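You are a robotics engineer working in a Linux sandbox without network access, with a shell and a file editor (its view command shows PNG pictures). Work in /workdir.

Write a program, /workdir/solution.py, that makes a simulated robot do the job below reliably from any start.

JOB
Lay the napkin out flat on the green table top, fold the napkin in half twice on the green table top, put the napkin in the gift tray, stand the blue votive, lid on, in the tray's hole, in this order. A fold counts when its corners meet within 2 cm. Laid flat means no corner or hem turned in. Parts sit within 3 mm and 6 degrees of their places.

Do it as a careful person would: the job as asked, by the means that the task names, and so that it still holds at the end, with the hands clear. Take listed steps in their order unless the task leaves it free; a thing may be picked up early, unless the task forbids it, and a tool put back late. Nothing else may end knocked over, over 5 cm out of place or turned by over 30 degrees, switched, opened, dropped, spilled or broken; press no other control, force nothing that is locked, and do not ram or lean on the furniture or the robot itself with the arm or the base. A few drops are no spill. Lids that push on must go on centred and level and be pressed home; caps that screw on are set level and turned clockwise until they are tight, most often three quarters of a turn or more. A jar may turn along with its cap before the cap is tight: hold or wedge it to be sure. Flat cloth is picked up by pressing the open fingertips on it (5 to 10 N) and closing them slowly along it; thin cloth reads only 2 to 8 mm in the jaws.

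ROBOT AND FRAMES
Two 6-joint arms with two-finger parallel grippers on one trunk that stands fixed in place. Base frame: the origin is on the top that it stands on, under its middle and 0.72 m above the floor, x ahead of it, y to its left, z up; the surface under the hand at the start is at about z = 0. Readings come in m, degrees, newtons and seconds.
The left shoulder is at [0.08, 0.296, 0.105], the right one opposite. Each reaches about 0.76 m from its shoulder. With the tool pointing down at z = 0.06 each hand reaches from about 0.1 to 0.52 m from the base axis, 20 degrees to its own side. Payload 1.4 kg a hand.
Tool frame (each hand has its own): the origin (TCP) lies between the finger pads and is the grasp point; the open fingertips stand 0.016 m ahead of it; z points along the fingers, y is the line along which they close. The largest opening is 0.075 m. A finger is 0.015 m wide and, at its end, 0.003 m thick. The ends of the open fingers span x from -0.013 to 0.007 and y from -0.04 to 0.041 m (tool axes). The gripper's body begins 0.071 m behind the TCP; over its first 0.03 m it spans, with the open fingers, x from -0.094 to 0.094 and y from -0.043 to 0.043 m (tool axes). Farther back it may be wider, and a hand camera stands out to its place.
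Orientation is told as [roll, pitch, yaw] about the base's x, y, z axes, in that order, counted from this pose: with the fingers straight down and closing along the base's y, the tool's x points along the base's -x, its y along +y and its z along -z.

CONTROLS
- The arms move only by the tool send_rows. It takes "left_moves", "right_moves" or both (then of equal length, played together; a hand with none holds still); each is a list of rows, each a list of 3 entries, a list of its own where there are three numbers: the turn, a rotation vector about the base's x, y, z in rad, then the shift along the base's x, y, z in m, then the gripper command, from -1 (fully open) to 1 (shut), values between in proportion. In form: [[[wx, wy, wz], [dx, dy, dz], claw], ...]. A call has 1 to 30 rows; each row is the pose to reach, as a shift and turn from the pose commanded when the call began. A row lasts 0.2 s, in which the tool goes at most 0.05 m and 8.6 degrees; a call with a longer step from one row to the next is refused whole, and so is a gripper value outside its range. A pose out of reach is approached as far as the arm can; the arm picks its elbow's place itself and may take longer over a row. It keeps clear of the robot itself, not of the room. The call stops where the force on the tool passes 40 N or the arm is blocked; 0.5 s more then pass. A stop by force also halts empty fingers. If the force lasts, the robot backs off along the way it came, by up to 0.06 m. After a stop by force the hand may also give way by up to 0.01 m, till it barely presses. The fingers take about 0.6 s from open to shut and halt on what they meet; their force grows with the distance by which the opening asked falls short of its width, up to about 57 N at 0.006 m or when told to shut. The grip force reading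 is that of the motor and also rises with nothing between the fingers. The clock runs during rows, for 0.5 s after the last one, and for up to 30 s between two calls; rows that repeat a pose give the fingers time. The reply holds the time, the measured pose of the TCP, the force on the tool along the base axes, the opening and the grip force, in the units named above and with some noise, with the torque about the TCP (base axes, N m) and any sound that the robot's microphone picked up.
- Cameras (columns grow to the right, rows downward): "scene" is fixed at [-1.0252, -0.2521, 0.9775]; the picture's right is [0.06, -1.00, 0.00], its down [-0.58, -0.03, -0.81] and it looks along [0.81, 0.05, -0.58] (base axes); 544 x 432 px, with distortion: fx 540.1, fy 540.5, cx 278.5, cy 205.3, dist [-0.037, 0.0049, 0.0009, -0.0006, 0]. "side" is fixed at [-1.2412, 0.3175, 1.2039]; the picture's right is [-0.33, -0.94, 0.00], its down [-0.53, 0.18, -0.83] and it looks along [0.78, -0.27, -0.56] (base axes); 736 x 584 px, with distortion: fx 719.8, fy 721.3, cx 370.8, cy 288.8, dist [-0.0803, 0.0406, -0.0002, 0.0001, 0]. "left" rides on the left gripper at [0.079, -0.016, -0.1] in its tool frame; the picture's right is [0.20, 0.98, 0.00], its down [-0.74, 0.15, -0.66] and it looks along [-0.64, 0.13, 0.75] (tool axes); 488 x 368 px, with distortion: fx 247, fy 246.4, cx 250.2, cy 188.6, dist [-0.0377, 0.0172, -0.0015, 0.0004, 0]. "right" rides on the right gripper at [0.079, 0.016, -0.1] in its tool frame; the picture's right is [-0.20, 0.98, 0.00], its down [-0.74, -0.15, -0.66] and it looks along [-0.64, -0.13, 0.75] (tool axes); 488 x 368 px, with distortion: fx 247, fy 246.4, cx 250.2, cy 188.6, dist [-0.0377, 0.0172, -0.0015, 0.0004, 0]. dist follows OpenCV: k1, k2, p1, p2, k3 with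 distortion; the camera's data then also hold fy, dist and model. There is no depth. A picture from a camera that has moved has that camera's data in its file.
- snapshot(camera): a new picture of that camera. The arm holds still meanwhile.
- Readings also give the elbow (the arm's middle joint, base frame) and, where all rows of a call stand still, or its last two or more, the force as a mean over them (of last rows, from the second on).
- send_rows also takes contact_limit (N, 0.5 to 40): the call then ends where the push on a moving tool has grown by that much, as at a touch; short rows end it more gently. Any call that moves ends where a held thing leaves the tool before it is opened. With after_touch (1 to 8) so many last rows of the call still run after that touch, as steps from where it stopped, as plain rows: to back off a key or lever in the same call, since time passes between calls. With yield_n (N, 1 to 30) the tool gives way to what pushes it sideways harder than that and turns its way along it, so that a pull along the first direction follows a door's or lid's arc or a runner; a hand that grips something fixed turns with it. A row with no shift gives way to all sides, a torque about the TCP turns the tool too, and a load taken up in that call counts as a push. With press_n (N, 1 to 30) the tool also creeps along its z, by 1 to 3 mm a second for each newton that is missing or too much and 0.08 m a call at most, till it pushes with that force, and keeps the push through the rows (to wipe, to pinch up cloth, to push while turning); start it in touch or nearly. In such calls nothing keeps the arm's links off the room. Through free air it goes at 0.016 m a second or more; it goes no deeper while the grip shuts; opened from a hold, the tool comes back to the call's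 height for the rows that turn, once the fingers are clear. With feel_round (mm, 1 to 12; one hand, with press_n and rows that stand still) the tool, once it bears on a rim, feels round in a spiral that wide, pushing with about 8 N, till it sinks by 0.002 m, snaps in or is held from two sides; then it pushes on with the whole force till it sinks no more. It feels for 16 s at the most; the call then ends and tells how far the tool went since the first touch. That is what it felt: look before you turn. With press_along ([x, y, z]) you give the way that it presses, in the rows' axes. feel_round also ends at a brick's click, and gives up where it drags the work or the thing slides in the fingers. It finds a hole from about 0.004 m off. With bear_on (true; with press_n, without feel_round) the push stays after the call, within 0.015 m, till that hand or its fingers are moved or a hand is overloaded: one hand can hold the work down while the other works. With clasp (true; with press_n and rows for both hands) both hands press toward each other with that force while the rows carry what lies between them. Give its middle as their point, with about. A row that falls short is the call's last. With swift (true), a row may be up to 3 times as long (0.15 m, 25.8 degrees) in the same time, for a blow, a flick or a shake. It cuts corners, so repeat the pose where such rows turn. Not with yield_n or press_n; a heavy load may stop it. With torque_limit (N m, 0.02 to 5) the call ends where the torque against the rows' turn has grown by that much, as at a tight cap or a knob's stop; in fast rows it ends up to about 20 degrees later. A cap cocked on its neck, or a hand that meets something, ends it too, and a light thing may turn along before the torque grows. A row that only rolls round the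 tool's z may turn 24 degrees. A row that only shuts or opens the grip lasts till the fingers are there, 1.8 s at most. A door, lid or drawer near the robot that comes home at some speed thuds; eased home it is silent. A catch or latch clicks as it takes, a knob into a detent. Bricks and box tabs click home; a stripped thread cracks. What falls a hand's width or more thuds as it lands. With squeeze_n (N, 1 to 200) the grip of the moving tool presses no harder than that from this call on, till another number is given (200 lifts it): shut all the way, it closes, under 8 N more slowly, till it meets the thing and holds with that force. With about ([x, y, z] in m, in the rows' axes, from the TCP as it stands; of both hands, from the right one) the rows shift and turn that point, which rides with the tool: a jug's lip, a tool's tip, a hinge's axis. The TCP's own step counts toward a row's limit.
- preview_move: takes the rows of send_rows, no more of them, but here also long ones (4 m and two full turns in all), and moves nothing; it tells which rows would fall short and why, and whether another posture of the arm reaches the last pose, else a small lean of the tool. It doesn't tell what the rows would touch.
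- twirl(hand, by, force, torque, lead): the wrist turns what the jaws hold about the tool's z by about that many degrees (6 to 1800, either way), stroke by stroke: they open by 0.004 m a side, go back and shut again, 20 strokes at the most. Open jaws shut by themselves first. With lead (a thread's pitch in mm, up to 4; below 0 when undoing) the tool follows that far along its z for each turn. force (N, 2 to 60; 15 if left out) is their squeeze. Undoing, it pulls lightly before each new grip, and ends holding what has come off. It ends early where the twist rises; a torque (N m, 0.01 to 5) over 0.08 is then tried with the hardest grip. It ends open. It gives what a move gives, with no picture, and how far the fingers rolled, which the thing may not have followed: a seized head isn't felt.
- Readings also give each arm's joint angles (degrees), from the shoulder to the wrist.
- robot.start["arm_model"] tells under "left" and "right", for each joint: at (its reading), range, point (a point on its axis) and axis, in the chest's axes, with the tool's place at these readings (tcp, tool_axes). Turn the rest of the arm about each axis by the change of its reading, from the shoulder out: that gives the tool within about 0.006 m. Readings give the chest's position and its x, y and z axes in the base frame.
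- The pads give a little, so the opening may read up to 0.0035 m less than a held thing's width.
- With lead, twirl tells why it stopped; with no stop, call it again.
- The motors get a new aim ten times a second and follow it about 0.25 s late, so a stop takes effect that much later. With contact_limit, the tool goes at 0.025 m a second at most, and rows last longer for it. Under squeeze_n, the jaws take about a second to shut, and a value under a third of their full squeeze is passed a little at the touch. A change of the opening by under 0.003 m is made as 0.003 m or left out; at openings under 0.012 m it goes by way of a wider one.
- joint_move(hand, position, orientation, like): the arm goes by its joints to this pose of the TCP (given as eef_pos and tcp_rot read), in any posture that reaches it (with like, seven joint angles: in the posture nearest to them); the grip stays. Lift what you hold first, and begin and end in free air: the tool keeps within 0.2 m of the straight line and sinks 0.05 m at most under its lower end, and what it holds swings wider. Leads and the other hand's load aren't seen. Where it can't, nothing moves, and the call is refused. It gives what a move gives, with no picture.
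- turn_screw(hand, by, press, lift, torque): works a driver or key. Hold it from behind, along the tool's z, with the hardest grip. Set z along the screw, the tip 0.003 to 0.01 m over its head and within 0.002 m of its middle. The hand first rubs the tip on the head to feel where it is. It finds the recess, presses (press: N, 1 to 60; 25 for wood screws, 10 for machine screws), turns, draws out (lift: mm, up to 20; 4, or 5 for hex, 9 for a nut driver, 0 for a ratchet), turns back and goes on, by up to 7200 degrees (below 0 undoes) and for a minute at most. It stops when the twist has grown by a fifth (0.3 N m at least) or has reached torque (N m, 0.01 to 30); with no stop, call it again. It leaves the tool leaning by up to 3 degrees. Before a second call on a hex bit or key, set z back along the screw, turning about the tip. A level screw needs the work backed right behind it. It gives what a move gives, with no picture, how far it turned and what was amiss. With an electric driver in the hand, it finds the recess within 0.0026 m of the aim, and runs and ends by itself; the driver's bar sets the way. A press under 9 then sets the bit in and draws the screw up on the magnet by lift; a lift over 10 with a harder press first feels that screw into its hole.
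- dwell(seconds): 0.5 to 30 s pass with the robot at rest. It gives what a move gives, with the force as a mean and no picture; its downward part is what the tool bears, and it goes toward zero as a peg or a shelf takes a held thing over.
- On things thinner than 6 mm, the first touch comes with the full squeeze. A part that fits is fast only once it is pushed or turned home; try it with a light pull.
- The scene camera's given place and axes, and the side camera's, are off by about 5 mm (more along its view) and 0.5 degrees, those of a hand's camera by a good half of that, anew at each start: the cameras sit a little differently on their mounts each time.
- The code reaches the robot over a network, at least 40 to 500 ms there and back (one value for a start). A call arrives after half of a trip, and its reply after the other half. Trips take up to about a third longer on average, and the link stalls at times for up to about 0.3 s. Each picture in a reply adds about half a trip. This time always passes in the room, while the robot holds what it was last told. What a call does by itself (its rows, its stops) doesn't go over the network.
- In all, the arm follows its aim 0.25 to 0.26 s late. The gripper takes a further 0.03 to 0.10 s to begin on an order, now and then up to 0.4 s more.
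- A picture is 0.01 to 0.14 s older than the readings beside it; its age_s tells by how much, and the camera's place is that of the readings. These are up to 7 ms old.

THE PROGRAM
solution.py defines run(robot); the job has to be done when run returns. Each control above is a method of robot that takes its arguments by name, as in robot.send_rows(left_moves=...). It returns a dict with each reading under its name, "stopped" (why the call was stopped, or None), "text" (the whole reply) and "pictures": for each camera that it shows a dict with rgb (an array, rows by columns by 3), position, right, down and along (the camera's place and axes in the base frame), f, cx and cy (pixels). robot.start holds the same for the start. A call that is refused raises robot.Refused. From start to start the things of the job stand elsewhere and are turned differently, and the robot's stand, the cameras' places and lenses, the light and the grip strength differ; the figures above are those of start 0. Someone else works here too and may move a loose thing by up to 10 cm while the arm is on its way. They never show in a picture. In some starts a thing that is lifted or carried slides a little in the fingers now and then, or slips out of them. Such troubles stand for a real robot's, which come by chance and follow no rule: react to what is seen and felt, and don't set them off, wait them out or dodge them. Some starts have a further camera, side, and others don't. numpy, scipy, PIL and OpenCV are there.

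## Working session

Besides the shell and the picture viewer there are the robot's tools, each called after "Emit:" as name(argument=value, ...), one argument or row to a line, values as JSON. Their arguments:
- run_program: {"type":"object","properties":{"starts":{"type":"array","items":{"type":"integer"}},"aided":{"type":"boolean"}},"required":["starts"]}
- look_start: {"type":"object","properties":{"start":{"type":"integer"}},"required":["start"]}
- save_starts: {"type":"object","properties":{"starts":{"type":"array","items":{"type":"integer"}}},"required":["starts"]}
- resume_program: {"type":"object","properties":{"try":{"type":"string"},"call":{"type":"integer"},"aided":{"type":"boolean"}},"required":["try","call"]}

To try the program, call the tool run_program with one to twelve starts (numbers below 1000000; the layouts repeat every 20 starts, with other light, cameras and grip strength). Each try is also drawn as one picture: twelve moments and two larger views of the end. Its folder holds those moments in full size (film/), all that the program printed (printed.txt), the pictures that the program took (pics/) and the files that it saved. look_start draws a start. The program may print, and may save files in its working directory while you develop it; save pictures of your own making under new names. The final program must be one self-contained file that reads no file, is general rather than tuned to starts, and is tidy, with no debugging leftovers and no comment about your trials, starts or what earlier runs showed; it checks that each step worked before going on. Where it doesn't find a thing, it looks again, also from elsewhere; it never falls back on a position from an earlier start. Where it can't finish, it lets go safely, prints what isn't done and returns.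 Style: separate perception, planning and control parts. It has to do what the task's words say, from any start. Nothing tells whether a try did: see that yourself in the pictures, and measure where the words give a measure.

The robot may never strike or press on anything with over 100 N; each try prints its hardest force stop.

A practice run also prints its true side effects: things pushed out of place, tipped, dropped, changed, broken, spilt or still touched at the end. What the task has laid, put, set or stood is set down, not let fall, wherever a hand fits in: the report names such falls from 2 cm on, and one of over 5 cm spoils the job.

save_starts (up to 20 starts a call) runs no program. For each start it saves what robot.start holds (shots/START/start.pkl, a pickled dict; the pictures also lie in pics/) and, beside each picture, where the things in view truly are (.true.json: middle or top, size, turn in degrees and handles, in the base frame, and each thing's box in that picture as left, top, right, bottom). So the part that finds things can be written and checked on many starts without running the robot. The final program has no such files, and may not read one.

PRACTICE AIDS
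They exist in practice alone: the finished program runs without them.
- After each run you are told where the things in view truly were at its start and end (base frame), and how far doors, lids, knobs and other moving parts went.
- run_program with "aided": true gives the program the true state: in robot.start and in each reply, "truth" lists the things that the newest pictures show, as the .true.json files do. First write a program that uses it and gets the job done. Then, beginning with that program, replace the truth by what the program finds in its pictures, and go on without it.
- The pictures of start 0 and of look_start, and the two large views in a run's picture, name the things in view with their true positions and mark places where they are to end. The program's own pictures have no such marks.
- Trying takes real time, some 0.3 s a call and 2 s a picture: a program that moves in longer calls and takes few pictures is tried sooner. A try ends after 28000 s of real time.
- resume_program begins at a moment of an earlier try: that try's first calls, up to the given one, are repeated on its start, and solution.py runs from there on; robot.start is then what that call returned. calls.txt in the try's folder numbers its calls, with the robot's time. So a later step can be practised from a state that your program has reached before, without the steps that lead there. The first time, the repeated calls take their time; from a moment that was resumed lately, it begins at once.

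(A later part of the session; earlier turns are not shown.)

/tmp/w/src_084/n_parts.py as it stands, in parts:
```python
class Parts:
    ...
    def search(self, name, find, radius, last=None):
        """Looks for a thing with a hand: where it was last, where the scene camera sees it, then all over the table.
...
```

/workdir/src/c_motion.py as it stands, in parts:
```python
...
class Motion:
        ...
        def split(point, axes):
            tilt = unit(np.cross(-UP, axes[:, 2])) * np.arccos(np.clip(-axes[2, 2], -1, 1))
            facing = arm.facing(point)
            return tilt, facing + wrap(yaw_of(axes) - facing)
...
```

```bash
cd /workdir; cat src/k_foldplan.py; cat src/j_grip.py; cat lib/x.py lib/exp.py
```

```text
class Abreast:
    """Both hands on a line through `centre`, the left one ahead in the direction `line`, each closing across it.
    They lean `apart` (left, right), and `tilt` (left, right) makes the fingers point to the right of the line.
    With their cameras turned `inward`, hands that differ in tilt can be close together without leaning apart."""

    def __init__(self, centre, line, z, apart=0.0, tilt=0.0, inward=False):
        self.centre, self.line, self.z, self.inward = np.array(centre), line, z, inward
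        self.apart, self.tilt = (dict(zip(HANDS, np.radians(np.broadcast_to(x, 2)))) for x in (apart, tilt))

    def axes(self, hand):
        along = at_height(heading(self.line), 0.0)
        yaw = self.line - np.pi * ((hand == "left") != self.inward)
        return turn(-self.tilt[hand] * along) @ turn(SIGN[hand] * self.apart[hand] * np.cross(UP, along)) @ tool_axes(yaw)

    def move(self, hand, gap):
        return Move(at_height(self.centre + SIGN[hand] * gap / 2 * heading(self.line), self.z), self.axes(hand))


class Fold:
    """A fold made from the middle: both hands pinch the cloth on the line of the fold and lift it till its two halves
    hang side by side (`lift`), then draw it down onto the table (`lay`). The half on the trailing side ends on top."""

    FLICK = (0.02, 0.172), (0.144, 0.168), (0.214, 0.168), (0.123, 0.082), (0.06, 0.035), (0.022, 0.026), (0.0, 0.013)
    FLICK_SPEEDS = [0.69] * 4 + [0.15] * 2

    def __init__(self, places, openings, stripes, apart, stretch, inward=False):
        self.centre, self.line = (places["left"] + places["right"]) / 2, bearing(places["left"] - places["right"])
        self.gap, self.inward = np.linalg.norm(places["left"] - places["right"]) + stretch + 0.001, inward
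        stand = Abreast(self.centre, self.line, 0.0, apart, 0.0, inward)
        stripes = stripes if abs(stripes @ heading(self.line)) < 0.5 else None
        self.pinches = {h: Pinch(places[h], stand.axes(h), opening, SIGN[h] * stretch * heading(self.line), stripes=stripes)
                        for h, opening in zip(HANDS, openings)}
        self.lift, self.lay, self.trail = [], [], 0.0

    def landing(self, end, trail, apart, tilts):
        """The stages from where the cloth hangs free to where the fold lies at `end`. The halves' ends curl outward when
        they leave the table and would land turned under, so a flick swings them out along `trail` as they come down."""
        self.trail = trail
        return [Abreast(end + run * heading(trail), trail + np.pi / 2, z, lean, tilt, self.inward)
                for (run, z), lean, tilt in zip(self.FLICK, apart, tilts)]

    def region(self):
        """Points all over where the folded napkin will lie."""
        end, half = self.lay[-1], (self.gap / 2 + 0.03) * heading(self.lay[-1].line)
        return np.array([at_height(end.centre + share * half + run * heading(self.trail), 0.0)
                         for share in np.linspace(-1, 1, 5) for run in (-0.02, 0.07, 0.16)])


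def first_fold(napkin, wider):
    """For the flat napkin, with pinches that much wider than the least. The strip is laid with its open side away from the robot."""
    corners, places = napkin.quadrangle(), {}
    for hand, near, far in (("right", *corners[:2]), ("left", *corners[:1:-1])):
        hidden = SIDE - np.linalg.norm(near - far)       # in ripples; the larger ones lie in the near half
        places[hand] = far + unit(near - far) * (SIDE / 2 - 0.1 * hidden - 0.4 * min(hidden, 0.007))
    across = unit(places["left"] - places["right"])
    fold = Fold({h: places[h] - SIGN[h] * 0.018 * across for h in HANDS}, [0.032 + wider] * 2, napkin.stripe_way(), 7, 0.007)
    top, *fold.lay = fold.landing(np.array([0.138, 0.0]), 0.0, (14, 14, 14, 12, 9, 7, 4), (10, 25, 38, 18, 5, 3, -2))
    fold.lift = [Abreast(fold.centre, fold.line, z, apart, tilt) for z, apart, tilt in ((0.1, 10, 0), (0.172, 14, 12))] + [top]
    return fold


def second_fold(napkin, wider):
    """For the strip. The right hand takes its open side, and the fold is laid toward the right."""
    corners = napkin.quadrangle()
    along = unit(corners[3] - corners[0])       # the first fold's own line, which is to come to lie on itself
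    middle, across = corners.mean(0), left_of(along)
    near, far = (crossing(middle, across, a, b - a) for a, b in (corners[::3], corners[1:3]))
    fold = Fold({"right": far + 0.025 * across, "left": near - 0.016 * across}, (0.032 + wider, 0.052 + wider),
                napkin.stripe_way(), (0, -4), 0.0, inward=True)
    top, *fold.lay = fold.landing(np.array([0.19, -0.1]), np.radians(87), [0] * 7,
                                  [(-5, 34)] * 3 + [(-3, 37)] * 2 + [(0, 40), (0, 42)])
    fold.lift = [Abreast(fold.centre, fold.line, z, (0, -2), tilt, True) for z, tilt in ((0.09, (-3, 37)), (0.17, (-7, 33)))] + [top]
    return fold


class Delivery:
    """The folded napkin's way into the tray. One hand draws it by the side that faces the tray, low enough for the
    rest to trail: first by pressing on it (`slide`), till the wrist can keep its turn all the way, then in a pinch."""

    OPENING, INSET, OFF_MIDDLE = 0.06, 0.014, 0.012

    def __init__(self, arm, corners, tray):
        self.arm = arm
        middles = (corners + np.roll(corners, -1, 0)) / 2
        side = int(np.argmax(middles @ (tray.place[:2] - corners.mean(0))))
        along = unit(corners[(side + 1) % 4] - corners[side])
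        ahead, away = -left_of(along), along * np.sign(along[0])
        self.yaw, self.start = bearing(ahead), middles[side] - self.INSET * ahead
        gather = away * self.OPENING / 2
        self.pinch = Pinch(self.start + self.OFF_MIDDLE * away - gather, tool_axes(self.yaw), self.OPENING, gather)
        self.slide = None
        if abs(wrap(self.yaw - arm.facing(self.pinch.place))) > np.radians(112):
            way = self._way(tray)
            self.slide = Pinch(self.start, tool_axes(self.yaw + np.pi), self.OPENING)
            self.slide_end = Move(at_height(arm.chain.foot + [0.19, 0.0] - 0.025 * way, 0.0), tool_axes(bearing(-way)))

    def _way(self, tray):
        """The direction in which the napkin goes into the tray."""
        return tray.axes[:2, 0] * np.sign(tray.axes[:2, 0] @ heading(self.yaw))

    def _move(self, xy, z, way):
        outreach = np.linalg.norm(xy - self.arm.chain.foot)
        return Move(at_height(xy, z), tool_axes(bearing(way), way * 2.4 * max(outreach - 0.4, 0.0)))

    def _end(self, tray):
        way = self._way(tray)
        return tray.at(BED_MIDDLE)[:2] + 0.066 * way + self.OFF_MIDDLE * left_of(way) * np.sign(left_of(way)[0]), way

    def approach(self, tray):
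        """Along the table to just before the tray."""
        end, way = self._end(tray)
        first = self.pinch.place + self.pinch.gather + 0.025 * heading(self.yaw)
        return [self._move(first, 0.03, heading(self.yaw)), self._move(end - 0.36 * way + [0.02, 0.0], 0.05, way)]

    def entry(self, tray):
        """Over the rim and down into the compartment."""
        end, way = self._end(tray)
        return [self._move(end - run * way, z, way) for run, z in ((0.278, 0.08), (0.118, 0.08), (0.038, 0.045), (0.0, 0.016))]
YAWS = np.radians(np.arange(0, 360, 15))


class Pinch:
    """How a hand pinches up cloth: it comes down at `place` and shifts by `gather` while it shuts.
    It may be aimed at a `corner` of the cloth, or at the start of a white stripe, going in the direction `stripes`."""

    def __init__(self, place, axes, opening, gather=(0.0, 0.0), corner=None, stripes=None):
        self.place, self.axes, self.opening = np.array(place[:2]), axes, opening
        self.gather, self.corner, self.stripes = np.array(gather), corner, stripes

    def bolder(self):
        """The same pinch, wider and farther into the cloth."""
        return Pinch(self.place + 0.005 * unit(self.gather), self.axes, self.opening + 0.007, self.gather)


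class Hold:
    """A place to pinch the cloth: the point where two edges meet, and the direction half way between them.
    The cloth will be pulled taut from there along `line`; `care` tells how much it matters to close along that."""

    OPENING = 0.038

    def __init__(self, point, inward, line, care=0.0, margin=0.014, corner=None):
        self.point, self.inward, self.line = np.array(point[:2]), inward, line
        self.care, self.margin, self.corner = care, margin, corner
        self.normals = np.array([heading(inward - np.pi / 4), heading(inward + np.pi / 4)])

    @classmethod
    def at_corner(cls, corner, side):
        return cls(corner.point, bearing(corner.inward), bearing(corner.sides[side]), 2.5, 0.009, corner)

    def moved(self, point, angle):
        return Hold(point, self.inward + angle, self.line + angle, 0.0, self.margin)

    def gather(self, yaw):
        """How the hand moves while it shuts, so that neither finger pulls at the rest of the cloth."""
        closing = np.stack([-np.sin(yaw), np.cos(yaw)], -1)
        return self.OPENING / 2 * np.abs(closing @ self.normals.T) @ self.normals

    def open_place(self, yaw):
        return self.point + self.margin * self.normals.sum(0) + self.gather(yaw)

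    def pinch(self, axes, share=0.5):
        """The hand makes only that share of the move, as more of it tilts the soft wrist."""
        yaw = yaw_of(axes)
        return Pinch(self.open_place(yaw), axes, self.OPENING, share * self.gather(yaw), self.corner)


class Across:
    """A place to pinch the cloth with the outer finger on `point` and the other one from there along `line`, or nearly so."""

    care = 9.0

    def __init__(self, point, line, opening):
        self.point, self.line, self.opening = point, line, opening

    def gather(self, yaw):
        closing = np.stack([-np.sin(yaw), np.cos(yaw)], -1)
        return self.opening / 2 * closing * np.sign(closing @ heading(self.line))[..., None]

    def open_place(self, yaw):
        return self.point + self.gather(yaw)

    def pinch(self, axes, share=0.5):
        yaw = yaw_of(axes)
        return Pinch(self.open_place(yaw), axes, self.opening, share * self.gather(yaw))


class Grips:
    """The postures in which a hand has both fingertips on the table at a hold, cheapest first."""

    LEANS = np.radians([0, 8, -8, 16, -16, 24, -24, 31, -31, 38, -38, 45, -45])

    def __init__(self, arm, hold):
        self.yaws = YAWS + hold.line
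        index, leans = (x.ravel() for x in np.meshgrid(np.arange(len(YAWS)), self.LEANS))
        axes = turn(self.yaws[index, None] * UP) @ TOOL_DOWN @ turn(leans[:, None] * [0.0, 1.0, 0.0])
        places = hold.open_place(self.yaws[index])
        q, reached = arm.reach(np.c_[places, np.full(len(index), 0.004)], axes)
        clearance = arm.clearance(q, None)
        costs = (leans / np.radians(28)) ** 2 + hold.care * np.cos(YAWS[index]) ** 2
        costs += 0.3 * (q[:, 5] / np.radians(100)) ** 4 + 40 * np.maximum(0.01 - clearance, 0)
        for back, least in ((0.0, arm.OFF_FOOT - 0.005), (0.06, arm.OFF_FOOT + 0.005)):
            reached &= np.linalg.norm(places - back * axes[:, :2, 2] - arm.chain.foot, axis=1) > least
        order = [i for i in np.argsort(costs) if reached[i] and clearance[i] > 0.001]
        self.q, self.axes, self.index, self.costs = q[order], axes[order], index[order], costs[order]


def paired_grips(arms, grips):
    """For each two yaws (left, right): the least cost of grips that leave room between the arms, and these grips."""
    left, right, count = grips["left"], grips["right"], len(YAWS)
    costs, choice = np.full((count, count), np.inf), np.zeros((count, count, 2), int)
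    if len(left.q) and len(right.q):
        radii, a, b = arms["left"].chain.ball_radius, arms["left"].balls(left.q), arms["right"].balls(right.q)
        apart = cdist(a.reshape(-1, 3), b.reshape(-1, 3)).reshape(len(a), len(radii), len(b), len(radii))
        room = (apart - radii[:, None, None] - radii).min((1, 3)) - Arm.NEIGHBOUR_MARGIN - 0.02
        total = np.where(room > 0, left.costs[:, None] + right.costs + 15 * np.maximum(0.02 - room, 0), np.inf)
        i, j = np.unravel_index(np.argsort(-total, axis=None), total.shape)
        costs[left.index[i], right.index[j]], choice[left.index[i], right.index[j]] = total[i, j], np.c_[i, j]
    return costs, choice


class Carry:
    """Pinches that take the cloth at `holds` and lay it down at `goals`, each hand turning with it.
    `cost` is infinite if there are none."""

    TWIST_COST = 0.4        # for a hand that turns one step more or less than the cloth

    def __init__(self, arms, holds, goals):
        self.turns = {h: goals[h].line - holds[h].line for h in HANDS}
        take, lay = ({h: Grips(arms[h], places[h]) for h in HANDS} for places in (holds, goals))
        (take_costs, take_choice), (lay_costs, lay_choice) = paired_grips(arms, take), paired_grips(arms, lay)
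        for axis, hand in enumerate(HANDS):
            start, end = arms[hand].facing(holds[hand].point), arms[hand].facing(goals[hand].point)
            wound_up = np.abs(wrap(take[hand].yaws - start) + self.turns[hand] + start - end) > np.radians(170)
            np.moveaxis(take_costs, axis, 0)[wound_up] = np.inf
        twists = list(itertools.product((0, -1, 1, -2, 2), repeat=2))
        totals = np.array([take_costs + np.roll(lay_costs, np.negative(t), (0, 1)) + self.TWIST_COST * np.dot(t, t)
                           for t in twists])
        twist, *first = np.unravel_index(np.argmin(totals), totals.shape)
        self.cost = float(totals.min())
        if np.isfinite(self.cost):
            last = (np.array(first) + twists[twist]) % len(YAWS)
            self.take = {h: holds[h].pinch(take[h].axes[i]) for h, i in zip(HANDS, take_choice[tuple(first)])}
            self.lay = {h: goals[h].pinch(lay[h].axes[i], 1.0) for h, i in zip(HANDS, lay_choice[tuple(last)])}
"""helpers for single experiments"""
from exp import *
def nap(e,cam='scene'):
    e.picture(cam);T=e.nap();P=np.array(T['own_corners']);log('TRUTH',e.tag,e.motion.reply['clock'],T['lies_open'],(1000*P).round().astype(int).tolist());return P
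def drag(J,strokes,force=3,yaws=None):
    m,H=J.motion,J.hands
    for h,(a,b) in strokes.items():
        p=at_height(a,.05);arm=m.arms[h];ax=arm.easy_axes(p,arm.facing(p) if yaws is None else yaws[h])
        q,_=arm.follow(p+UP*.04,ax,arm.reach(p,ax[None])[0][0],m.balls(OTHER[h]));m.travel({h:q},0.0,floor=.06)
    m.go({h:Move(at_height(a,.014)) for h,(a,b) in strokes.items()},speed=.12)
    H.touch_down({h:a for h,(a,b) in strokes.items()})
    H.press({h:[Move(at_height(b,m.aim(h)[0][2]))] for h,(a,b) in strokes.items()},force)
    for h in strokes:say(m,h,'dragged')
    m.go({h:Move(m.aim(h)[0]+UP*.06) for h in strokes},speed=.12)
def view(J,tag,h,c,r):
    J.eyes.tag=tag;J.eyes.look({h:disc_points(c,r)});T=J.eyes.nap();P=np.array(T['own_corners']);log('TRUTH',tag,J.motion.reply['clock'],T['lies_open'],(1000*P).round().astype(int).tolist());return P
def grip_at(J,h,hold,yaw):
    g=Grips(J.motion.arms[h],hold,np.array([yaw]),None);return g.q[0]
def corner_hold(P,i,margin=.01):
    inw=unit(unit(P[(i+1)%4]-P[i])+unit(P[(i-1)%4]-P[i]));return Hold(P[i],bearing(inw),0,margin)
def shot(J,tag,*hs):
    J.eyes.tag=tag
    for h in hs:J.eyes.picture(h)
    T=J.eyes.nap();P=np.array(T['own_corners']);log('TRUTH',tag,J.motion.reply['clock'],T['lies_open'],(1000*P).round().astype(int).tolist());J.eyes.tag='close';return P
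def post(J,h,p,ax):
    q,ok=J.motion.arms[h].reach(at_height(p,.004),ax[None]);assert ok[0],(h,p);return q[0]
def iron(J,h,corner,inw,yaw,depth=.05,force=3):
    m,H=J.motion,J.hands;a=corner+depth*heading(inw);ax=tool_axes(yaw);q=post(J,h,a,ax)
    above,_=m.arms[h].follow(at_height(a,.08),ax,q,m.balls(OTHER[h]));m.travel({h:above},0.0,floor=.07)
    m.go({h:Move(at_height(a,.012),ax)},speed=.12);H.touch_down({h:a});z=m.aim(h)[0][2]
    H.press({h:[Move(at_height(a-s*.0375*heading(inw),z),opening=.075*s) for s in(.33,.66,1)]},force);say(m,h,'ironed')
    m.go({h:Move(m.aim(h)[0]+UP*.08)},speed=.15)
def mid_pinch(J,pts,axs,opening=.036,force=6):
    m,H=J.motion,J.hands
    for h in pts:
        q=post(J,h,pts[h],axs[h]);above,miss=m.arms[h].follow(at_height(pts[h],.08),axs[h],q,m.balls(OTHER[h]));m.travel({h:above},opening,floor=.07)
    m.go({h:Move(at_height(pts[h],.014),axs[h]) for h in pts},speed=.12)
    for h in pts:H.touch_down({h:pts[h]})
    H.press({h:[Move(opening=opening/2),Move(opening=0)] for h in pts},force)
    for h in pts:say(m,h,'pinched')

def both_views(J,tag,c=(.215,0),r=.16):
    J.eyes.tag=tag;J.eyes.look({h:np.array([[c[0]+a*r,c[1]+SIGN[h]*b*r,0] for a,b in[(-1,0),(-1,.5),(-1,1),(-.5,1),(0,1),(.5,1),(1,1),(1,.5),(1,0),(0,.3)]]) for h in HANDS})
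    T=J.eyes.nap();P=np.array(T['own_corners']);log('TRUTH',tag,J.motion.reply['clock'],T['lies_open'],(1000*P).round().astype(int).tolist(),(1000*np.linalg.norm(P-np.roll(P,1,0),axis=1)).round());J.eyes.tag='close';return P
def press(J,moves,force,settle=5,**o):
    m=J.motion;paths,_=m.plan(moves,least_rows=3)
    return m.play({h:[(m.aimed_joints(h),m.opening[h])]*settle+p for h,p in paths.items()},rest=1,press_n=force,press_along=[0,0,-1],**o)
def pinch2(J,starts,ends,axs,opening=.036,force=6,**o):
    m=J.motion;qs={}
    for h in starts:
        qs[h],_=m.arms[h].follow(at_height(starts[h],.07),axs[h],post(J,h,starts[h],axs[h]),None)
    m.travel(qs,opening,floor=.06)
    m.go({h:[Move(tip_over(starts[h],.02,axs[h]),axs[h]),Move(tip_over(starts[h],.006,axs[h]))] for h in starts},speed=.12,least_rows=2)
    for h in starts:say(m,h,'down')
    press(J,{h:[Move(m.aim(h)[0]+at_height(ends[h]-starts[h],0)*s,opening=opening*(1-s)) for s in(.5,1)] for h in starts},force,**o)
    for h in starts:say(m,h,'pinched')
def lean_axes(yaw,apart,toward):
    """lean `apart` about the closing axis, then lean toward"""
    return turn([toward[1],-toward[0],0.])@turn(yaw*UP)@TOOL_DOWN@turn([0,apart,0])
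def fold1(J,P,bias=.003):
    m=J.motion
    a,b=(P[1]+P[2])/2,(P[0]+P[3])/2;d=unit(a-b);line=bearing(d);near=heading(line+np.pi/2)
    pts={L:a-.018*d+bias*near,Rr:b+.018*d+bias*near};yaws={L:line-np.pi,Rr:line};AP=-.2
    pinch2(J,pts,pts,{h:lean_axes(yaws[h],AP,(0,0)) for h in HANDS})
    t={h:m.tip(h)[0] for h in HANDS};c0=(t[L]+t[Rr])[:2]/2;half=np.linalg.norm(t[L]-t[Rr])/2+.003
    def at(c,z,sw=0,lean=0):
        return {h:Move(at_height(c+SIGN[h]*half*heading(line+sw),z),lean_axes(yaws[h]+sw,AP,heading(line+sw-np.pi/2)*lean)) for h in HANDS}
    def thru(*st,**o):return m.go({h:[s[h] for s in st] for h in HANDS},**o)
    sw=R(90)-line;X=lambda x:np.array([x,0.])
    thru(at(c0,.1),at(X(.25),.165,sw,.3),at(X(.335),.16,sw,.6),speed=.15,rest=2);shot(J,'top',L)
    thru(at(X(.30),.125,sw,.6),at(X(.175),.025,sw,.3),at(X(.15),.012,sw,0),speed=.15)
    return half
def fold2(J,c,yaw=0,bias=.007,op=.06):
    m=J.motion;c=np.array(c)+[0,bias]
    pinch2(J,{Rr:c},{Rr:c},{Rr:tool_axes(yaw)},opening=op)
def tighten(J,hs):
    m=J.motion
    for _ in range(3):
        weak=[h for h in hs if m.reading(h,'gripper_force')<35]
        if not weak:break
        m.play({h:[(m.aimed_joints(h),o) for o in(.00375,0,0)] for h in weak})
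        for h in weak:say(m,h,'tightened')
def box_of(J,v,c):
    M=ClothMap(c,.25,J.eyes.open_table);M.add(v);b,f=M.rectangle();log('box',(1000*b).round().tolist(),round(f,2),(1000*np.linalg.norm(b-np.roll(b,1,0),axis=1)).round());return b
import os
def variant(name):
    n=0
    while True:
        try: os.makedirs(f'/workdir/data/var/{name}/{n}');log('VARIANT',n);return n
        except FileExistsError: n+=1
def pair_at(c,line,half,z,apart,tilt=0,yawoff=None):
    """hands on a line through c; left at the + end. tilt: fingers point to the right of the line"""
    out={}
    for h in HANDS:
        g=lambda v:v[h] if isinstance(v,dict) else v
        yaw=line-(np.pi if h==L else 0)+(g(yawoff) if yawoff else 0)
        out[h]=Move(at_height(np.asarray(c)+SIGN[h]*half*heading(line),z),lean_axes(yaw,-g(apart),heading(line-np.pi/2)*g(tilt)))
    return out
def thru(m,*st,**o):
    r=m.go({h:[s[h] for s in st] for h in HANDS},**o)
    if r:log('thru',r)
def report(m,tag,want=None):
    log(tag,'room %.3f'%m.arms[L].room_beside(m.aimed_joints(L),m.balls(Rr)),*[f"{h[0]} {m.aim(h)[0]} z{m.aim(h)[1][:,2]} q{np.degrees(m.aimed_joints(h)).round().astype(int)} dev{np.degrees(np.linalg.norm(turn_vector(want[h].axes@m.aim(h)[1].T))).round() if want else ''}" for h in HANDS])
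def at_pt(m,h,p,yaw,extra=(0,0)):
    """easy axes plus an extra lean"""
    p=np.array(p,float);ax=m.arms[h].easy_axes(p,yaw);return Move(p,turn([extra[1],-extra[0],0.])@ax)
def unpinch(J,shifts,opening=.05,force=3):
    m=J.motion
    press(J,{h:[Move(m.aim(h)[0]+at_height(d,0)*opening/2*s,opening=opening*s) for s in(.4,.7,1)] for h,d in shifts.items()},force)
    m.go({h:Move(m.aim(h)[0]+UP*.05) for h in shifts},speed=.15)
def tight2(J,h,fake=False):
    m=J.motion
    for k in range(3):
        if fake or m.reading(h,'opening')<.004:return True
        o=m.reading(h,'opening')+.003+.003*k
        m.go({h:[Move(m.aim(h)[0]+UP*.001,opening=o),Move(opening=0)]},least_rows=2);say(m,h,'tightened')
    return m.reading(h,'opening')<.004
def saved_map(J,run,tag):
    M=ClothMap([.2,0],.4,J.eyes.open_table)
    for s in load_shots(run):
        if s['tag']==tag and s['cam']!='scene':M.add(view_of(s))
    return M
def truth(J,tag,cam='scene'):
    J.eyes.tag=tag;J.eyes.picture(cam);T=J.eyes.nap();P=np.array(T['own_corners']);J.eyes.tag='close'
    log('  TRUTH',tag,J.clock(),T['lies_open'],mm(P),mm(np.linalg.norm(P-np.roll(P,-1,0),axis=1)),'tips',mm(J.motion.tip(L)[0]),mm(J.motion.tip(Rr)[0]));return P
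def comb_steps(J,c,M,tag):
    m,H,h=J.motion,J.hands,c.hand
    log('COMB',h,mm(c.flaw.vertex),mm(c.flaw.depth),'ear',mm(c.ear));H.park(OTHER[h])
    if not H.pinch({h:c.pinch},None,tries=2):return
    truth(J,tag+'p',h)
    for i,mv in enumerate(c.sweep(m.aim(h)[0])):m.go({h:mv},speed=.05);truth(J,tag+'s%d'%i,h)
    H.press({h:c.wipe(m.aim(h)[0])},H.RELEASE_PRESS,speed=.07);truth(J,tag+'w',h)
"""development wrappers: logging of every step"""
from dev import *
import dev
L,Rr=HANDS
class Spy:
    def __init__(s,rb): s.rb=rb;s.start=rb.start;s.Refused=rb.Refused;s.n=0
    def __getattr__(s,k):
        f=getattr(s.rb,k)
        def g(**o):
            r=f(**o);s.n+=1
            st=r.get('stopped');short=[l for l in r.get('text','').split('\n') if 'short' in l or 'keep' in l or 'sound' in l.lower()]
            if (st and 'contact_limit' not in o) or short: log('   !',k,r.get('clock'),(st or '')[:160],[x[:200] for x in short])
            return r
        return g
def wrapm(obj,name,after,before=None):
    f=getattr(obj,name)
    def g(*a,**k):
        if before:before(*a,**k)
        r=f(*a,**k)
        if after:after(r,*a,**k)
        return r
    setattr(obj,name,g)
def mm(x):return (1000*np.asarray(x)).round().astype(int).tolist()
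def spread_of(P): return round(1000*cdist(P[:,:2],P[:,:2]).max())
def fold_gaps(P):
    d=np.linalg.norm(P[:,:2]-np.roll(P,-1,0)[:,:2],axis=1);return mm(d[::2] if d[::2].sum()<d[1::2].sum() else d[1::2])
def setup(robot,resume=None):
    st=robot.start;spy=Spy(robot);m=Motion(spy,MODEL)
    if st['clock']>0:
        K=pickle.load(open(f'/workdir/runs/{resume}/calib.pkl','rb'))
        for h in HANDS:
            o=m.reply[h+'_opening'];m.opening[h]=0 if o<.012 else o
        e=DevEyes.__new__(DevEyes);e.motion=m;e.shots=[];e.tag='';e.truth=st.get('truth');e.tints,room,e.calibration=K
        e.cameras=e.calibration.cameras;e.room=Room(room.table_back,[a.chain.foot for a in m.arms.values()])
        for h,a in e.calibration.arms.items():m.arms[h].offset,m.arms[h].base,m.arms[h].room=a.offset,a.base,e.room
        e.calibration.arms=m.arms
    else: e=DevEyes(m,st)
    J=Job(m,e);H=J.hands;P=J.parts;n=[0];clock=lambda:f"t{m.reply['clock']:.0f} #{spy.n}";K={};J.K=K;J.clock=clock
    def tr(r,c):
        for t in e.truth or []:
            if 'centre' in t:K[t['name'][-3:]]=t
    wrapm(e,'picture',tr)
    def pre(*a,**k): e.tag=f's{n[0]}';n[0]+=1
    def sv(M,*a,**k):
        pickle.dump((e.tints,e.room,e.calibration),open('calib.pkl','wb'));T=K.get('kin');cs=M.corners();out=[]
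        for c in cs:
            t='-'
            if T:
                Q=np.array(T['own_corners']);G=c.eye+(Q-c.eye)*((c.eye[2]-.001)/(c.eye[2]-Q[:,2:]));d=np.linalg.norm(G[:,:2]-c.point,axis=1)
                if d.min()<.012:t=int(d.argmin())
            if c.score>.2 or t!='-':out.append(f"{c.score:.2f}{'W' if c.hem else 'O'}{c.hemmed_side}:{t}")
        box=M.quadrangle()
        log('SURVEY',e.tag,clock(),'views',len(M.views),'area %.2f'%(M.area/SIDE**2),mm(np.linalg.norm(box-np.roll(box,-1,0),axis=1)),T and T['lies_open'],*out)
        if T:Q=np.array(T['own_corners']);log('    true',mm(Q),mm(np.linalg.norm(Q-np.roll(Q,-1,0),axis=1)),spread_of(Q))
        e.tag='close'
    wrapm(J,'survey',sv,pre)
    def pl(r,ps,*a):
        for h,p in ps.items():log('   pinch',h[0],clock(),mm(p.place),'lean %.0f yaw %.0f'%(np.degrees(np.arcsin(p.axes[2,0])),np.degrees(yaw_of(p.axes))),'tip',mm(m.tip(h)[0]),m.reply[h+'_opening'],'tilt',tilt(h),'OK' if r else 'FAIL')
    wrapm(H,'pinch',lambda r,ps,*a,**k:pl(r,ps))
    def tilt(h):return round(float(np.degrees(np.arcsin(m.tip(h)[1][2,1]))),1)
    def td(r,ps):
        for h,p in ps.items():log('   down',h[0],'miss',(1000*(m.tip(h)[0]-tip_over(p.place,.006,p.axes))).round(1).tolist(),'lead',mm(m.aim(h)[0]-tip_over(p.place,.006,p.axes))[:2],'tilt',tilt(h))
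    wrapm(H,'touch_down',td)
    def la0(h,p,*a):p.was=p.place.copy()
    wrapm(H,'look_again',lambda r,h,p,*a:(r or log('   moved',h),p.stripes is None or log('   snap',h[0],(1000*(p.place-p.was)).round(1))),la0);wrapm(H,'hover',lambda r,ps:r or log('   no hover'))
    def sp(s,*a):
        log('SPREAD',''.join('C' if x.corner else 'p' for x in s.holds),'promise %.2f whole %d trail %.0f cost %.2f'%(s.promise,s.whole,s.lay.trail,s.carry.cost),
            [mm(x.point) for x in s.holds],'askew',[round(np.degrees(wrap(yaw_of(s.carry.take[h].axes)+np.pi/2-x.line,np.pi))) for h,x in zip(s.lay.hands,s.holds)])
    wrapm(H,'spread',lambda r,*a:r or log(' spread FAILED',clock()),sp)
    def top(r,stages,**k):
        if k.get('rest')==5 and J.diagnose:
            e.tag='hang'+str(n[0]-1);e.picture('scene');e.tag='close';T=K.get('kin');T and log('   hang',mm(T['own_corners']),'gap',mm(H.gap()),m.reply['left_opening'],m.reply['right_opening'])
    J.diagnose=True;wrapm(H,'through',top)
    def pr(r,moves,force,**k):
        for h in moves:
            if 'squeeze_n' in k and not H.holds_cloth(h):
                log('   EMPTY',h,'tilt',tilt(h),mm(m.tip(h)[0]),m.reply[h+'_opening'],m.reply[h+'_force'])
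                if J.diagnose:e.tag='empty';e.picture(h);e.tag='close'
    wrapm(H,'press',pr)
    wrapm(H,'streak',lambda r,*a:log(' streak done',r,clock()),lambda h,*a:log('STREAK',h))
    wrapm(H,'fold',lambda r,*a:log(' fold done',r,clock()),lambda *a:log('FOLD',clock()))
    wrapm(H,'deliver',lambda r,*a:log(' deliver done',r,clock()),lambda *a:log('DELIVER',clock()))
    wrapm(H,'through',lambda r,st,**k:r or 'contact_limit' in k or log('   through failed',m.reply['left_opening'],m.reply['right_opening'],mm(m.tip(L)[0]),mm(m.tip(Rr)[0])))
    def gl(r,goals,*a,**k):
        if r and 'contact_limit' not in k:log('   go:',r[:60],{h[0]:mm(m.aim(h)[0]) for h in goals})
        if k.get('contact_limit')==7:log('   stretch',bool(r),mm(m.tip(L)[0]-m.tip(Rr)[0]),m.reply['left_force'],m.reply['right_force'])
    wrapm(m,'go',gl);wrapm(m,'travel',lambda r,h,*a,**k:r and log('   travel:',list(h),r[:60]))
    def st(tag,r=None):log('  ',tag,clock(),r,'tip',mm(m.tip(Rr)[0]),m.reply['right_opening'],*[f"{k} {mm(K[k]['centre'])} {K[k]['tilt']}" for k in('lid','dle') if k in K])
    wrapm(P,'search',lambda r,name,*a:st('found '+name,mm(r[0].place)),lambda name,*a:setattr(e,'tag','find'+name[0]))
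    wrapm(P,'take',lambda r,*a:st('took',r and mm(r.place)),lambda *a:setattr(e,'tag','take'))
    wrapm(P,'carry',lambda r,*a:r or st('carry failed'))
    wrapm(P,'lower',lambda r,*a:st('lowered',(mm(r[0].place),None if r[1] is None else mm(r[1]))),lambda *a:setattr(e,'tag','lower'))
    wrapm(P,'seat',lambda r,h,held,place,*a:st('seated',(r,mm(P.height(h,held)-place[2]))),lambda *a:setattr(e,'tag','seat'))
    wrapm(P,'set_back',lambda r,*a:st('set back'))
    def dn(r,count):
        T=K.get('kin');Q=T and np.array(T['own_corners'])
        log('DONE',count,clock(),*([T['lies_open'],'gaps',fold_gaps(Q),'spread',spread_of(Q),mm(Q)] if T else []))
    wrapm(J,'done',dn)
    def pit(r,*a):
        T=K.get('kin');log(' in tray',r,clock(),*([spread_of(np.array(T['own_corners'])),mm(T['own_corners'])] if T else []))
    wrapm(J,'put_in_tray',pit)
    return J
```

```bash
cd /workdir; tail -25 runs/087_start148/log.txt | cut -c1-200; for s in 140 141 142 143 144 145 146 147 149 150 151; do echo == $s; grep -E "^(SURVEY|WIPE|DONE|UNFIN|SPREAD|STREAK)" runs/087_start$s/log.txt | cut -c1-170 | head -3; done
```

```text
   stretch False [2, 246, -2] [0.5, -1.7, 1.1] [1.1, 1.4, 2.5]
SURVEY s3 t122 #56 views 4 area 0.99 [301, 302, 312, 319] 0.94 0.81W1:3 0.74W0:0 0.64O0:2
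    true [[64, 175, 3], [365, 149, 1], [359, -145, 1], [49, -135, 4]] [302, 294, 310, 310] 435
SPREAD CC promise 1.33 whole 1 trail 1 cost 3.85 [[45, -139], [356, -148]] askew [0, 30]
   ! send_rows 132.9  ["left hand out of reach, approached as far as the arm can: row 4 (row 4: the arm would meet the robot's body; short by 0.009 m and 1.0 degrees)"]
   ! send_rows 133.9  ["left hand out of reach, approached as far as the arm can: row 1 (row 1: the arm would meet the robot's body; short by 0.039 m and 6.0 degrees)"]
   travel: ['left', 'right'] fell short
   no hover
   pinch l t134 #59 [74, -133] lean -38 yaw -98 tip [-122, 125, 803] 0.0747 tilt 39.0 FAIL
   pinch r t134 #59 [333, -126] lean 24 yaw 122 tip [271, -161, 202] 0.0747 tilt -21.3 FAIL
 spread FAILED t134 #59
   ! send_rows 135.4  ["left hand out of reach, approached as far as the arm can: row 1 (row 1: the arm would meet the robot's body; short by 0.025 m and 7.0 degrees)"]
   ! send_rows 136.4  ["left hand out of reach, approached as far as the arm can: row 1 (row 1: the arm would meet the robot's body; short by 0.024 m and 7.0 degrees)"]
   travel: ['left', 'right'] fell short
   ! send_rows 138.2  ["left hand out of reach, approached as far as the arm can: row 1 (row 1: the arm would meet the robot's body; short by 0.029 m and 7.0 degrees)"]
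   ! send_rows 139.3  ["left hand out of reach, approached as far as the arm can: row 1 (row 1: the arm would meet the robot's body; short by 0.029 m and 7.0 degrees)"]
   travel: ['left'] fell short
   ! send_rows 140.8  ["left hand out of reach, approached as far as the arm can: row 1 (row 1: the arm would meet the robot's body; short by 0.03 m and 7.0 degrees)"]
   ! send_rows 141.9  ["left hand out of reach, approached as far as the arm can: row 1 (row 1: the arm would meet the robot's body; short by 0.029 m and 7.0 degrees)"]
   travel: ['left'] fell short
   ! send_rows 143.4  ["left hand out of reach, approached as far as the arm can: row 1 (row 1: the arm would meet the robot's body; short by 0.03 m and 7.0 degrees)"]
   ! send_rows 144.6  ["left hand out of reach, approached as far as the arm can: row 1 (row 1: the arm would meet the robot's body; short by 0.03 m and 7.0 degrees)"]
   travel: ['left'] fell short
UNFINISHED stuck
END 0 t145 #72
== 140
SURVEY s0 t8 #6 views 3 area 0.23 [122, 162, 91, 251] 0.21 0.66O0:- 0.00O1:2
SPREAD pp promise 0.51 whole 0 trail -1 cost 3.15 [[175, -164], [138, 45]] askew [0, 0]
SURVEY s1 t46 #22 views 3 area 0.33 [190, 233, 119, 213] 0.33 0.94O0:2 0.82O1:- 0.61O0:- 0.53O1:- 0.48O0:1
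== 141
SURVEY s0 t8 #6 views 3 area 0.22 [89, 216, 80, 269] 0.2 0.89O1:2 0.58O0:1
SPREAD pp promise 0.53 whole 0 trail -1 cost 2.19 [[84, -173], [154, 87]] askew [15, 0]
SURVEY s1 t52 #24 views 4 area 0.31 [96, 329, 94, 365] 0.3 0.97O1:2 0.81O0:1 0.65W0:- 0.40O1:3
== 142
SURVEY s0 t5 #4 views 2 area 0.22 [68, 201, 118, 242] 0.21 0.77O1:- 0.35O0:1 0.29W1:- 0.21O1:- 0.01W1:2
SPREAD pp promise 0.52 whole 0 trail -1 cost 1.89 [[124, -148], [125, 99]] askew [0, -15]
SURVEY s1 t49 #20 views 3 area 0.36 [416, 326, 139, 5] 0.34 0.84O0:1 0.57O0:2
== 143
SURVEY s0 t5 #4 views 2 area 0.25 [90, 188, 145, 242] 0.24 0.77O1:- 0.36W0:3 0.20W1:- 0.19W0:0 0.05O0:1
SPREAD pp promise 0.53 whole 0 trail -1 cost 2.49 [[122, -183], [239, 50]] askew [0, -15]
SURVEY s1 t50 #20 views 3 area 0.42 [112, 338, 175, 353] 0.41 0.51O0:1 0.47O1:2 0.28O1:- 0.27W0:0 0.24O0:-
== 144
SURVEY s0 t6 #4 views 2 area 0.24 [121, 190, 89, 238] 0.22 0.54O0:- 0.28W0:- 0.23O0:- 0.04O0:1
SPREAD pp promise 0.52 whole 0 trail -1 cost 2.50 [[122, -166], [118, 75]] askew [0, -15]
SURVEY s1 t48 #20 views 3 area 0.40 [227, 207, 243, 248] 0.38 0.62O0:1 0.62O1:2 0.25W1:-
== 145
SURVEY s0 t8 #6 views 3 area 0.22 [99, 229, 84, 246] 0.21 0.30O0:- 0.09O0:1
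SPREAD pp promise 0.53 whole 0 trail -1 cost 2.43 [[205, -212], [170, 44]] askew [0, -30]
SURVEY s1 t47 #22 views 3 area 0.45 [152, 313, 242, 305] 0.45 0.83O0:1 0.20O1:-
== 146
SURVEY s0 t7 #6 views 3 area 0.24 [117, 233, 73, 235] 0.23 0.45W0:- 0.39O1:- 0.11O0:1
SPREAD pp promise 0.53 whole 0 trail -1 cost 1.92 [[146, -160], [156, 93]] askew [0, 0]
SURVEY s1 t43 #22 views 3 area 0.38 [120, 294, 132, 270] 0.36 0.91O0:1 0.29W1:- 0.25O1:-
== 147
SURVEY s0 t4 #4 views 2 area 0.26 [103, 230, 93, 263] 0.23 0.58O1:1
SPREAD pp promise 0.53 whole 0 trail -1 cost 2.18 [[181, -183], [265, 73]] askew [0, -15]
SURVEY s1 t43 #20 views 3 area 0.64 [182, 289, 263, 319] 0.6 0.99O1:2 0.91O0:1 0.26W0:-
== 149
SURVEY s0 t9 #6 views 3 area 0.23 [98, 234, 80, 263] 0.23 0.85O0:1 0.23O0:- 0.21O1:-
SPREAD pp promise 0.53 whole 0 trail -1 cost 2.02 [[139, -136], [158, 122]] askew [0, 0]
SURVEY s1 t47 #22 views 3 area 0.26 [96, 274, 100, 308] 0.26 0.46O1:- 0.43O0:- 0.10W0:0
== 150
SURVEY s0 t5 #4 views 2 area 0.24 [118, 216, 80, 255] 0.23 0.47O1:- 0.39O0:- 0.29O0:-
SPREAD pp promise 0.53 whole 0 trail -1 cost 2.38 [[226, -134], [142, 116]] askew [0, 0]
SURVEY s1 t46 #20 views 3 area 0.44 [151, 340, 387, 527] 0.43 0.72O0:1 0.47O0:-
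== 151
SURVEY s0 t5 #4 views 2 area 0.25 [118, 225, 82, 234] 0.23 0.51O0:1 0.25O0:-
SPREAD pp promise 0.52 whole 0 trail -1 cost 2.16 [[236, -202], [218, 45]] askew [0, -15]
SURVEY s1 t42 #18 views 2 area 0.33 [101, 277, 151, 383] 0.32 0.98O1:2 0.59W0:- 0.27O1:- 0.22O1:-
```

```bash
cd /workdir; for s in 140 141 142 143 144 145 146 147 148 149 150 151; do echo == $s; grep -E "^(SURVEY|WIPE|DONE|UNFIN|SPREAD|STREAK| spread FAIL)" runs/087_start$s/log.txt | python3 -c "
import sys,re
o=[]
for l in sys.stdin:
    w=l.split()
    if w[0]=='SURVEY':
        m=re.search(r'\] (\d\.\d+|1|None)',l);o.append(w[1]+':'+(m.group(1) if m else '?'))
    elif w[0]=='SPREAD':o.append(w[1]+('+' if w[7]=='1' else '-')+'c'+w[9])
    elif w[0]=='DONE':o.append('DONE'+w[1])
    elif w[0]=='spread':o.append('FAIL')
    else:o.append(w[0])
print(' '.join(o))"; done; cat lib/sv.py | head -40
```

```text
== 140
s0:0.21 pp-c3.15 s1:0.33 CC+c1.20 s2:0.36 pC-c3.04 s3:0.71 CC+c2.79 s4:0.91 CC+c0.44 s5:0.94 DONE1 s6:0.49 DONE2 s7:0.27 UNFINISHED
== 141
s0:0.2 pp-c2.19 s1:0.3 pp-c3.00 s2:0.51 CC+c0.45 s3:0.96 DONE1 s4:0.5 DONE2 s5:0.26 DONE3 s6:0.26 DONE4 DONE5 DONE6
== 142
s0:0.21 pp-c1.89 s1:0.34 Cp+c1.57 s2:0.82 WIPE s3:0.87 CC+c0.56 s4:0.93 CC+c2.19 FAIL s5:0.93 CC+c7.44 s6:0.79 CC+c0.40 s7:0.76 UNFINISHED
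== 143
s0:0.24 pp-c2.49 s1:0.41 CC+c0.41 s2:0.96 CC+c3.25 s3:0.96 DONE1 s4:0.5 DONE2 s5:0.26 DONE3 s6:0.26 DONE4 DONE5
== 144
s0:0.22 pp-c2.50 s1:0.38 pC+c1.39 s2:0.53 CC+c0.94 s3:0.86 CC+c4.88 s4:0.82 CC+c5.07 s5:0.75 CC+c3.57 s6:0.86 CC+c4.33 s7:0.88 UNFINISHED
== 145
s0:0.21 pp-c2.43 s1:0.45 CC+c1.64 s2:0.68 pC+c5.57 s3:0.75 CC+c2.61 s4:0.76 CC+c1.78 s5:0.75 CC+c0.89 s6:0.85 WIPE s7:0.86 CC+c2.43 s8:0.82 UNFINISHED
== 146
s0:0.23 pp-c1.92 s1:0.36 Cp+c1.65 s2:0.81 CC+c2.44 s3:0.83 CC+c3.29 s4:0.8 CC+c3.24 s5:0.78 WIPE s6:0.85 CC+c5.23 FAIL s7:0.85 WIPE s8:0.85 UNFINISHED
== 147
s0:0.23 pp-c2.18 s1:0.6 CC+c0.43 s2:0.86 CC+c2.72 s3:0.86 pC+c5.11 FAIL s4:0.59 pC-c6.74 s5:0.82 WIPE s6:0.82 pC+c1.04 s7:0.84 WIPE s8:0.86 UNFINISHED
== 148
s0:0.29 pp-c2.27 s1:0.35 pp-c2.98 s2:0.69 CC+c0.33 s3:0.94 CC+c3.85 FAIL UNFINISHED
== 149
s0:0.23 pp-c2.02 s1:0.26 pp-c3.56 s2:0.37 pC+c1.99 s3:0.7 Cp-c7.82 s4:0.87 WIPE s5:0.88 CC+c2.69 s6:0.86 CC+c0.50 s7:0.92 WIPE s8:0.93 UNFINISHED
== 150
s0:0.23 pp-c2.38 s1:0.43 CC+c1.09 s2:0.8 WIPE WIPE s3:0.81 CC+c3.89 s4:0.87 WIPE s5:0.9 CC+c2.45 s6:0.79 CC+c4.25 FAIL s7:0.7 UNFINISHED
== 151
s0:0.23 pp-c2.16 s1:0.32 pp-c2.94 s2:0.43 Cp+c2.55 s3:0.9 WIPE WIPE s4:0.9 CC+c3.47 s5:0.88 WIPE WIPE s6:0.92 CC+c2.18 s7:0.87 WIPE s8:0.87 UNFINISHED
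"""sv.py RUNPREFIX starts [cols] [scale] [first last]: sheet of the surveys as mosaics, with the holds chosen"""
import sys,re;sys.path.insert(0,'/workdir/lib')
from cview import *
def mosaic(M):
    num=0;den=0
    for v in M.views:
        d=cv2.distanceTransform(v.seen.astype(np.uint8),cv2.DIST_L2,3)
        w=(np.minimum(d,25)/25)**3*(v.view.place[2]/np.linalg.norm(v.points-v.view.place,axis=-1))**4
        im=v.layer(v.view.rgb).astype(np.float32);t=v.table
        im=im*(150/np.median(im[t].mean(-1))) if t.sum()>100 else im
        num=num+im*w[...,None];den=den+w
    return np.clip(num/np.maximum(den,1e-9)[...,None],0,255).astype(np.uint8)
def draw_map(M,T=None,holds=(),sc=.8,box=[.0,.43,-.26,.26],corners=None):
    g=M.views[0];im=cv2.resize(mosaic(M),None,fx=sc,fy=sc,interpolation=cv2.INTER_AREA if sc<1 else cv2.INTER_CUBIC)
    im=np.ascontiguousarray(im.transpose(1,0,2)[::-1,::-1]);N=im.shape[0]
    def px(p): q=(np.asarray(p[:2])-g.origin)/g.CELL*sc;return (int(N-1-q[1]),int(N-1-q[0]))
    for c in M.corners() if corners is None else corners:
        if c.score<.2:continue
        col=(255,255,0) if c.score>.5 else (0,255,255)
        for k,s in enumerate(c.sides): cv2.line(im,px(c.point),px(c.point+s*.02),(0,0,0) if k==c.hemmed_side else col,1,cv2.LINE_AA)
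        cv2.putText(im,f"{c.score:.2f}{'W' if c.hem else 'O'}"[1:],tuple(np.add(px(c.point-c.inward*.018),[-16,4]).tolist()),0,.4,col,1,cv2.LINE_AA)
    if T:
        for k,p in enumerate(T['own_corners']):
            q=px(p);cv2.circle(im,q,2,(0,0,255),-1);cv2.putText(im,f'{k}',(q[0]+4,q[1]-3),0,.45,(0,0,255),1,cv2.LINE_AA)
    for p in holds:cv2.circle(im,px(p),8,(255,0,255),2,cv2.LINE_AA)
    a,b=px([box[1],box[3]]),px([box[0],box[2]]);return im[max(a[1],0):b[1],max(a[0],0):b[0]]
def surveys(run):
    S=load_shots(run);tags=[]
    for s in S:
        if s['tag'] not in tags and re.fullmatch(r's\d+',s['tag']):tags.append(s['tag'])
    for t in tags:
        ss=[s for s in S if s['tag']==t and s['cam']!='scene'];M=ClothMap([.2,0],.36,FE.open_table)
        for s in ss:M.add(view_of(s))
        yield t,M,ss
if __name__=='__main__':
    run=sys.argv[1];ims=[];lab=[];a=sys.argv[3:];cols=int(a[0]) if a else 4;sc=float(a[1]) if len(a)>1 else .8
    for n in sys.argv[2].split(','):
        txt=open(f'/workdir/runs/{run}_start{n}/log.txt').read().split('SURVEY ')[1:];H={}
        for b in txt:
            m=re.search(r'(?:SPREAD|HOLDS).*?(\[\[.*?\]\])',b);H[b.split()[0]]=np.array(eval(m[1]))/1000 if m else ()
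```

```bash
cd /workdir; python3 lib/sv.py 087 142,144,145,146,147,150 6 0.6 2 7 2>&1 | tail -2
```

```text
(no output)
```

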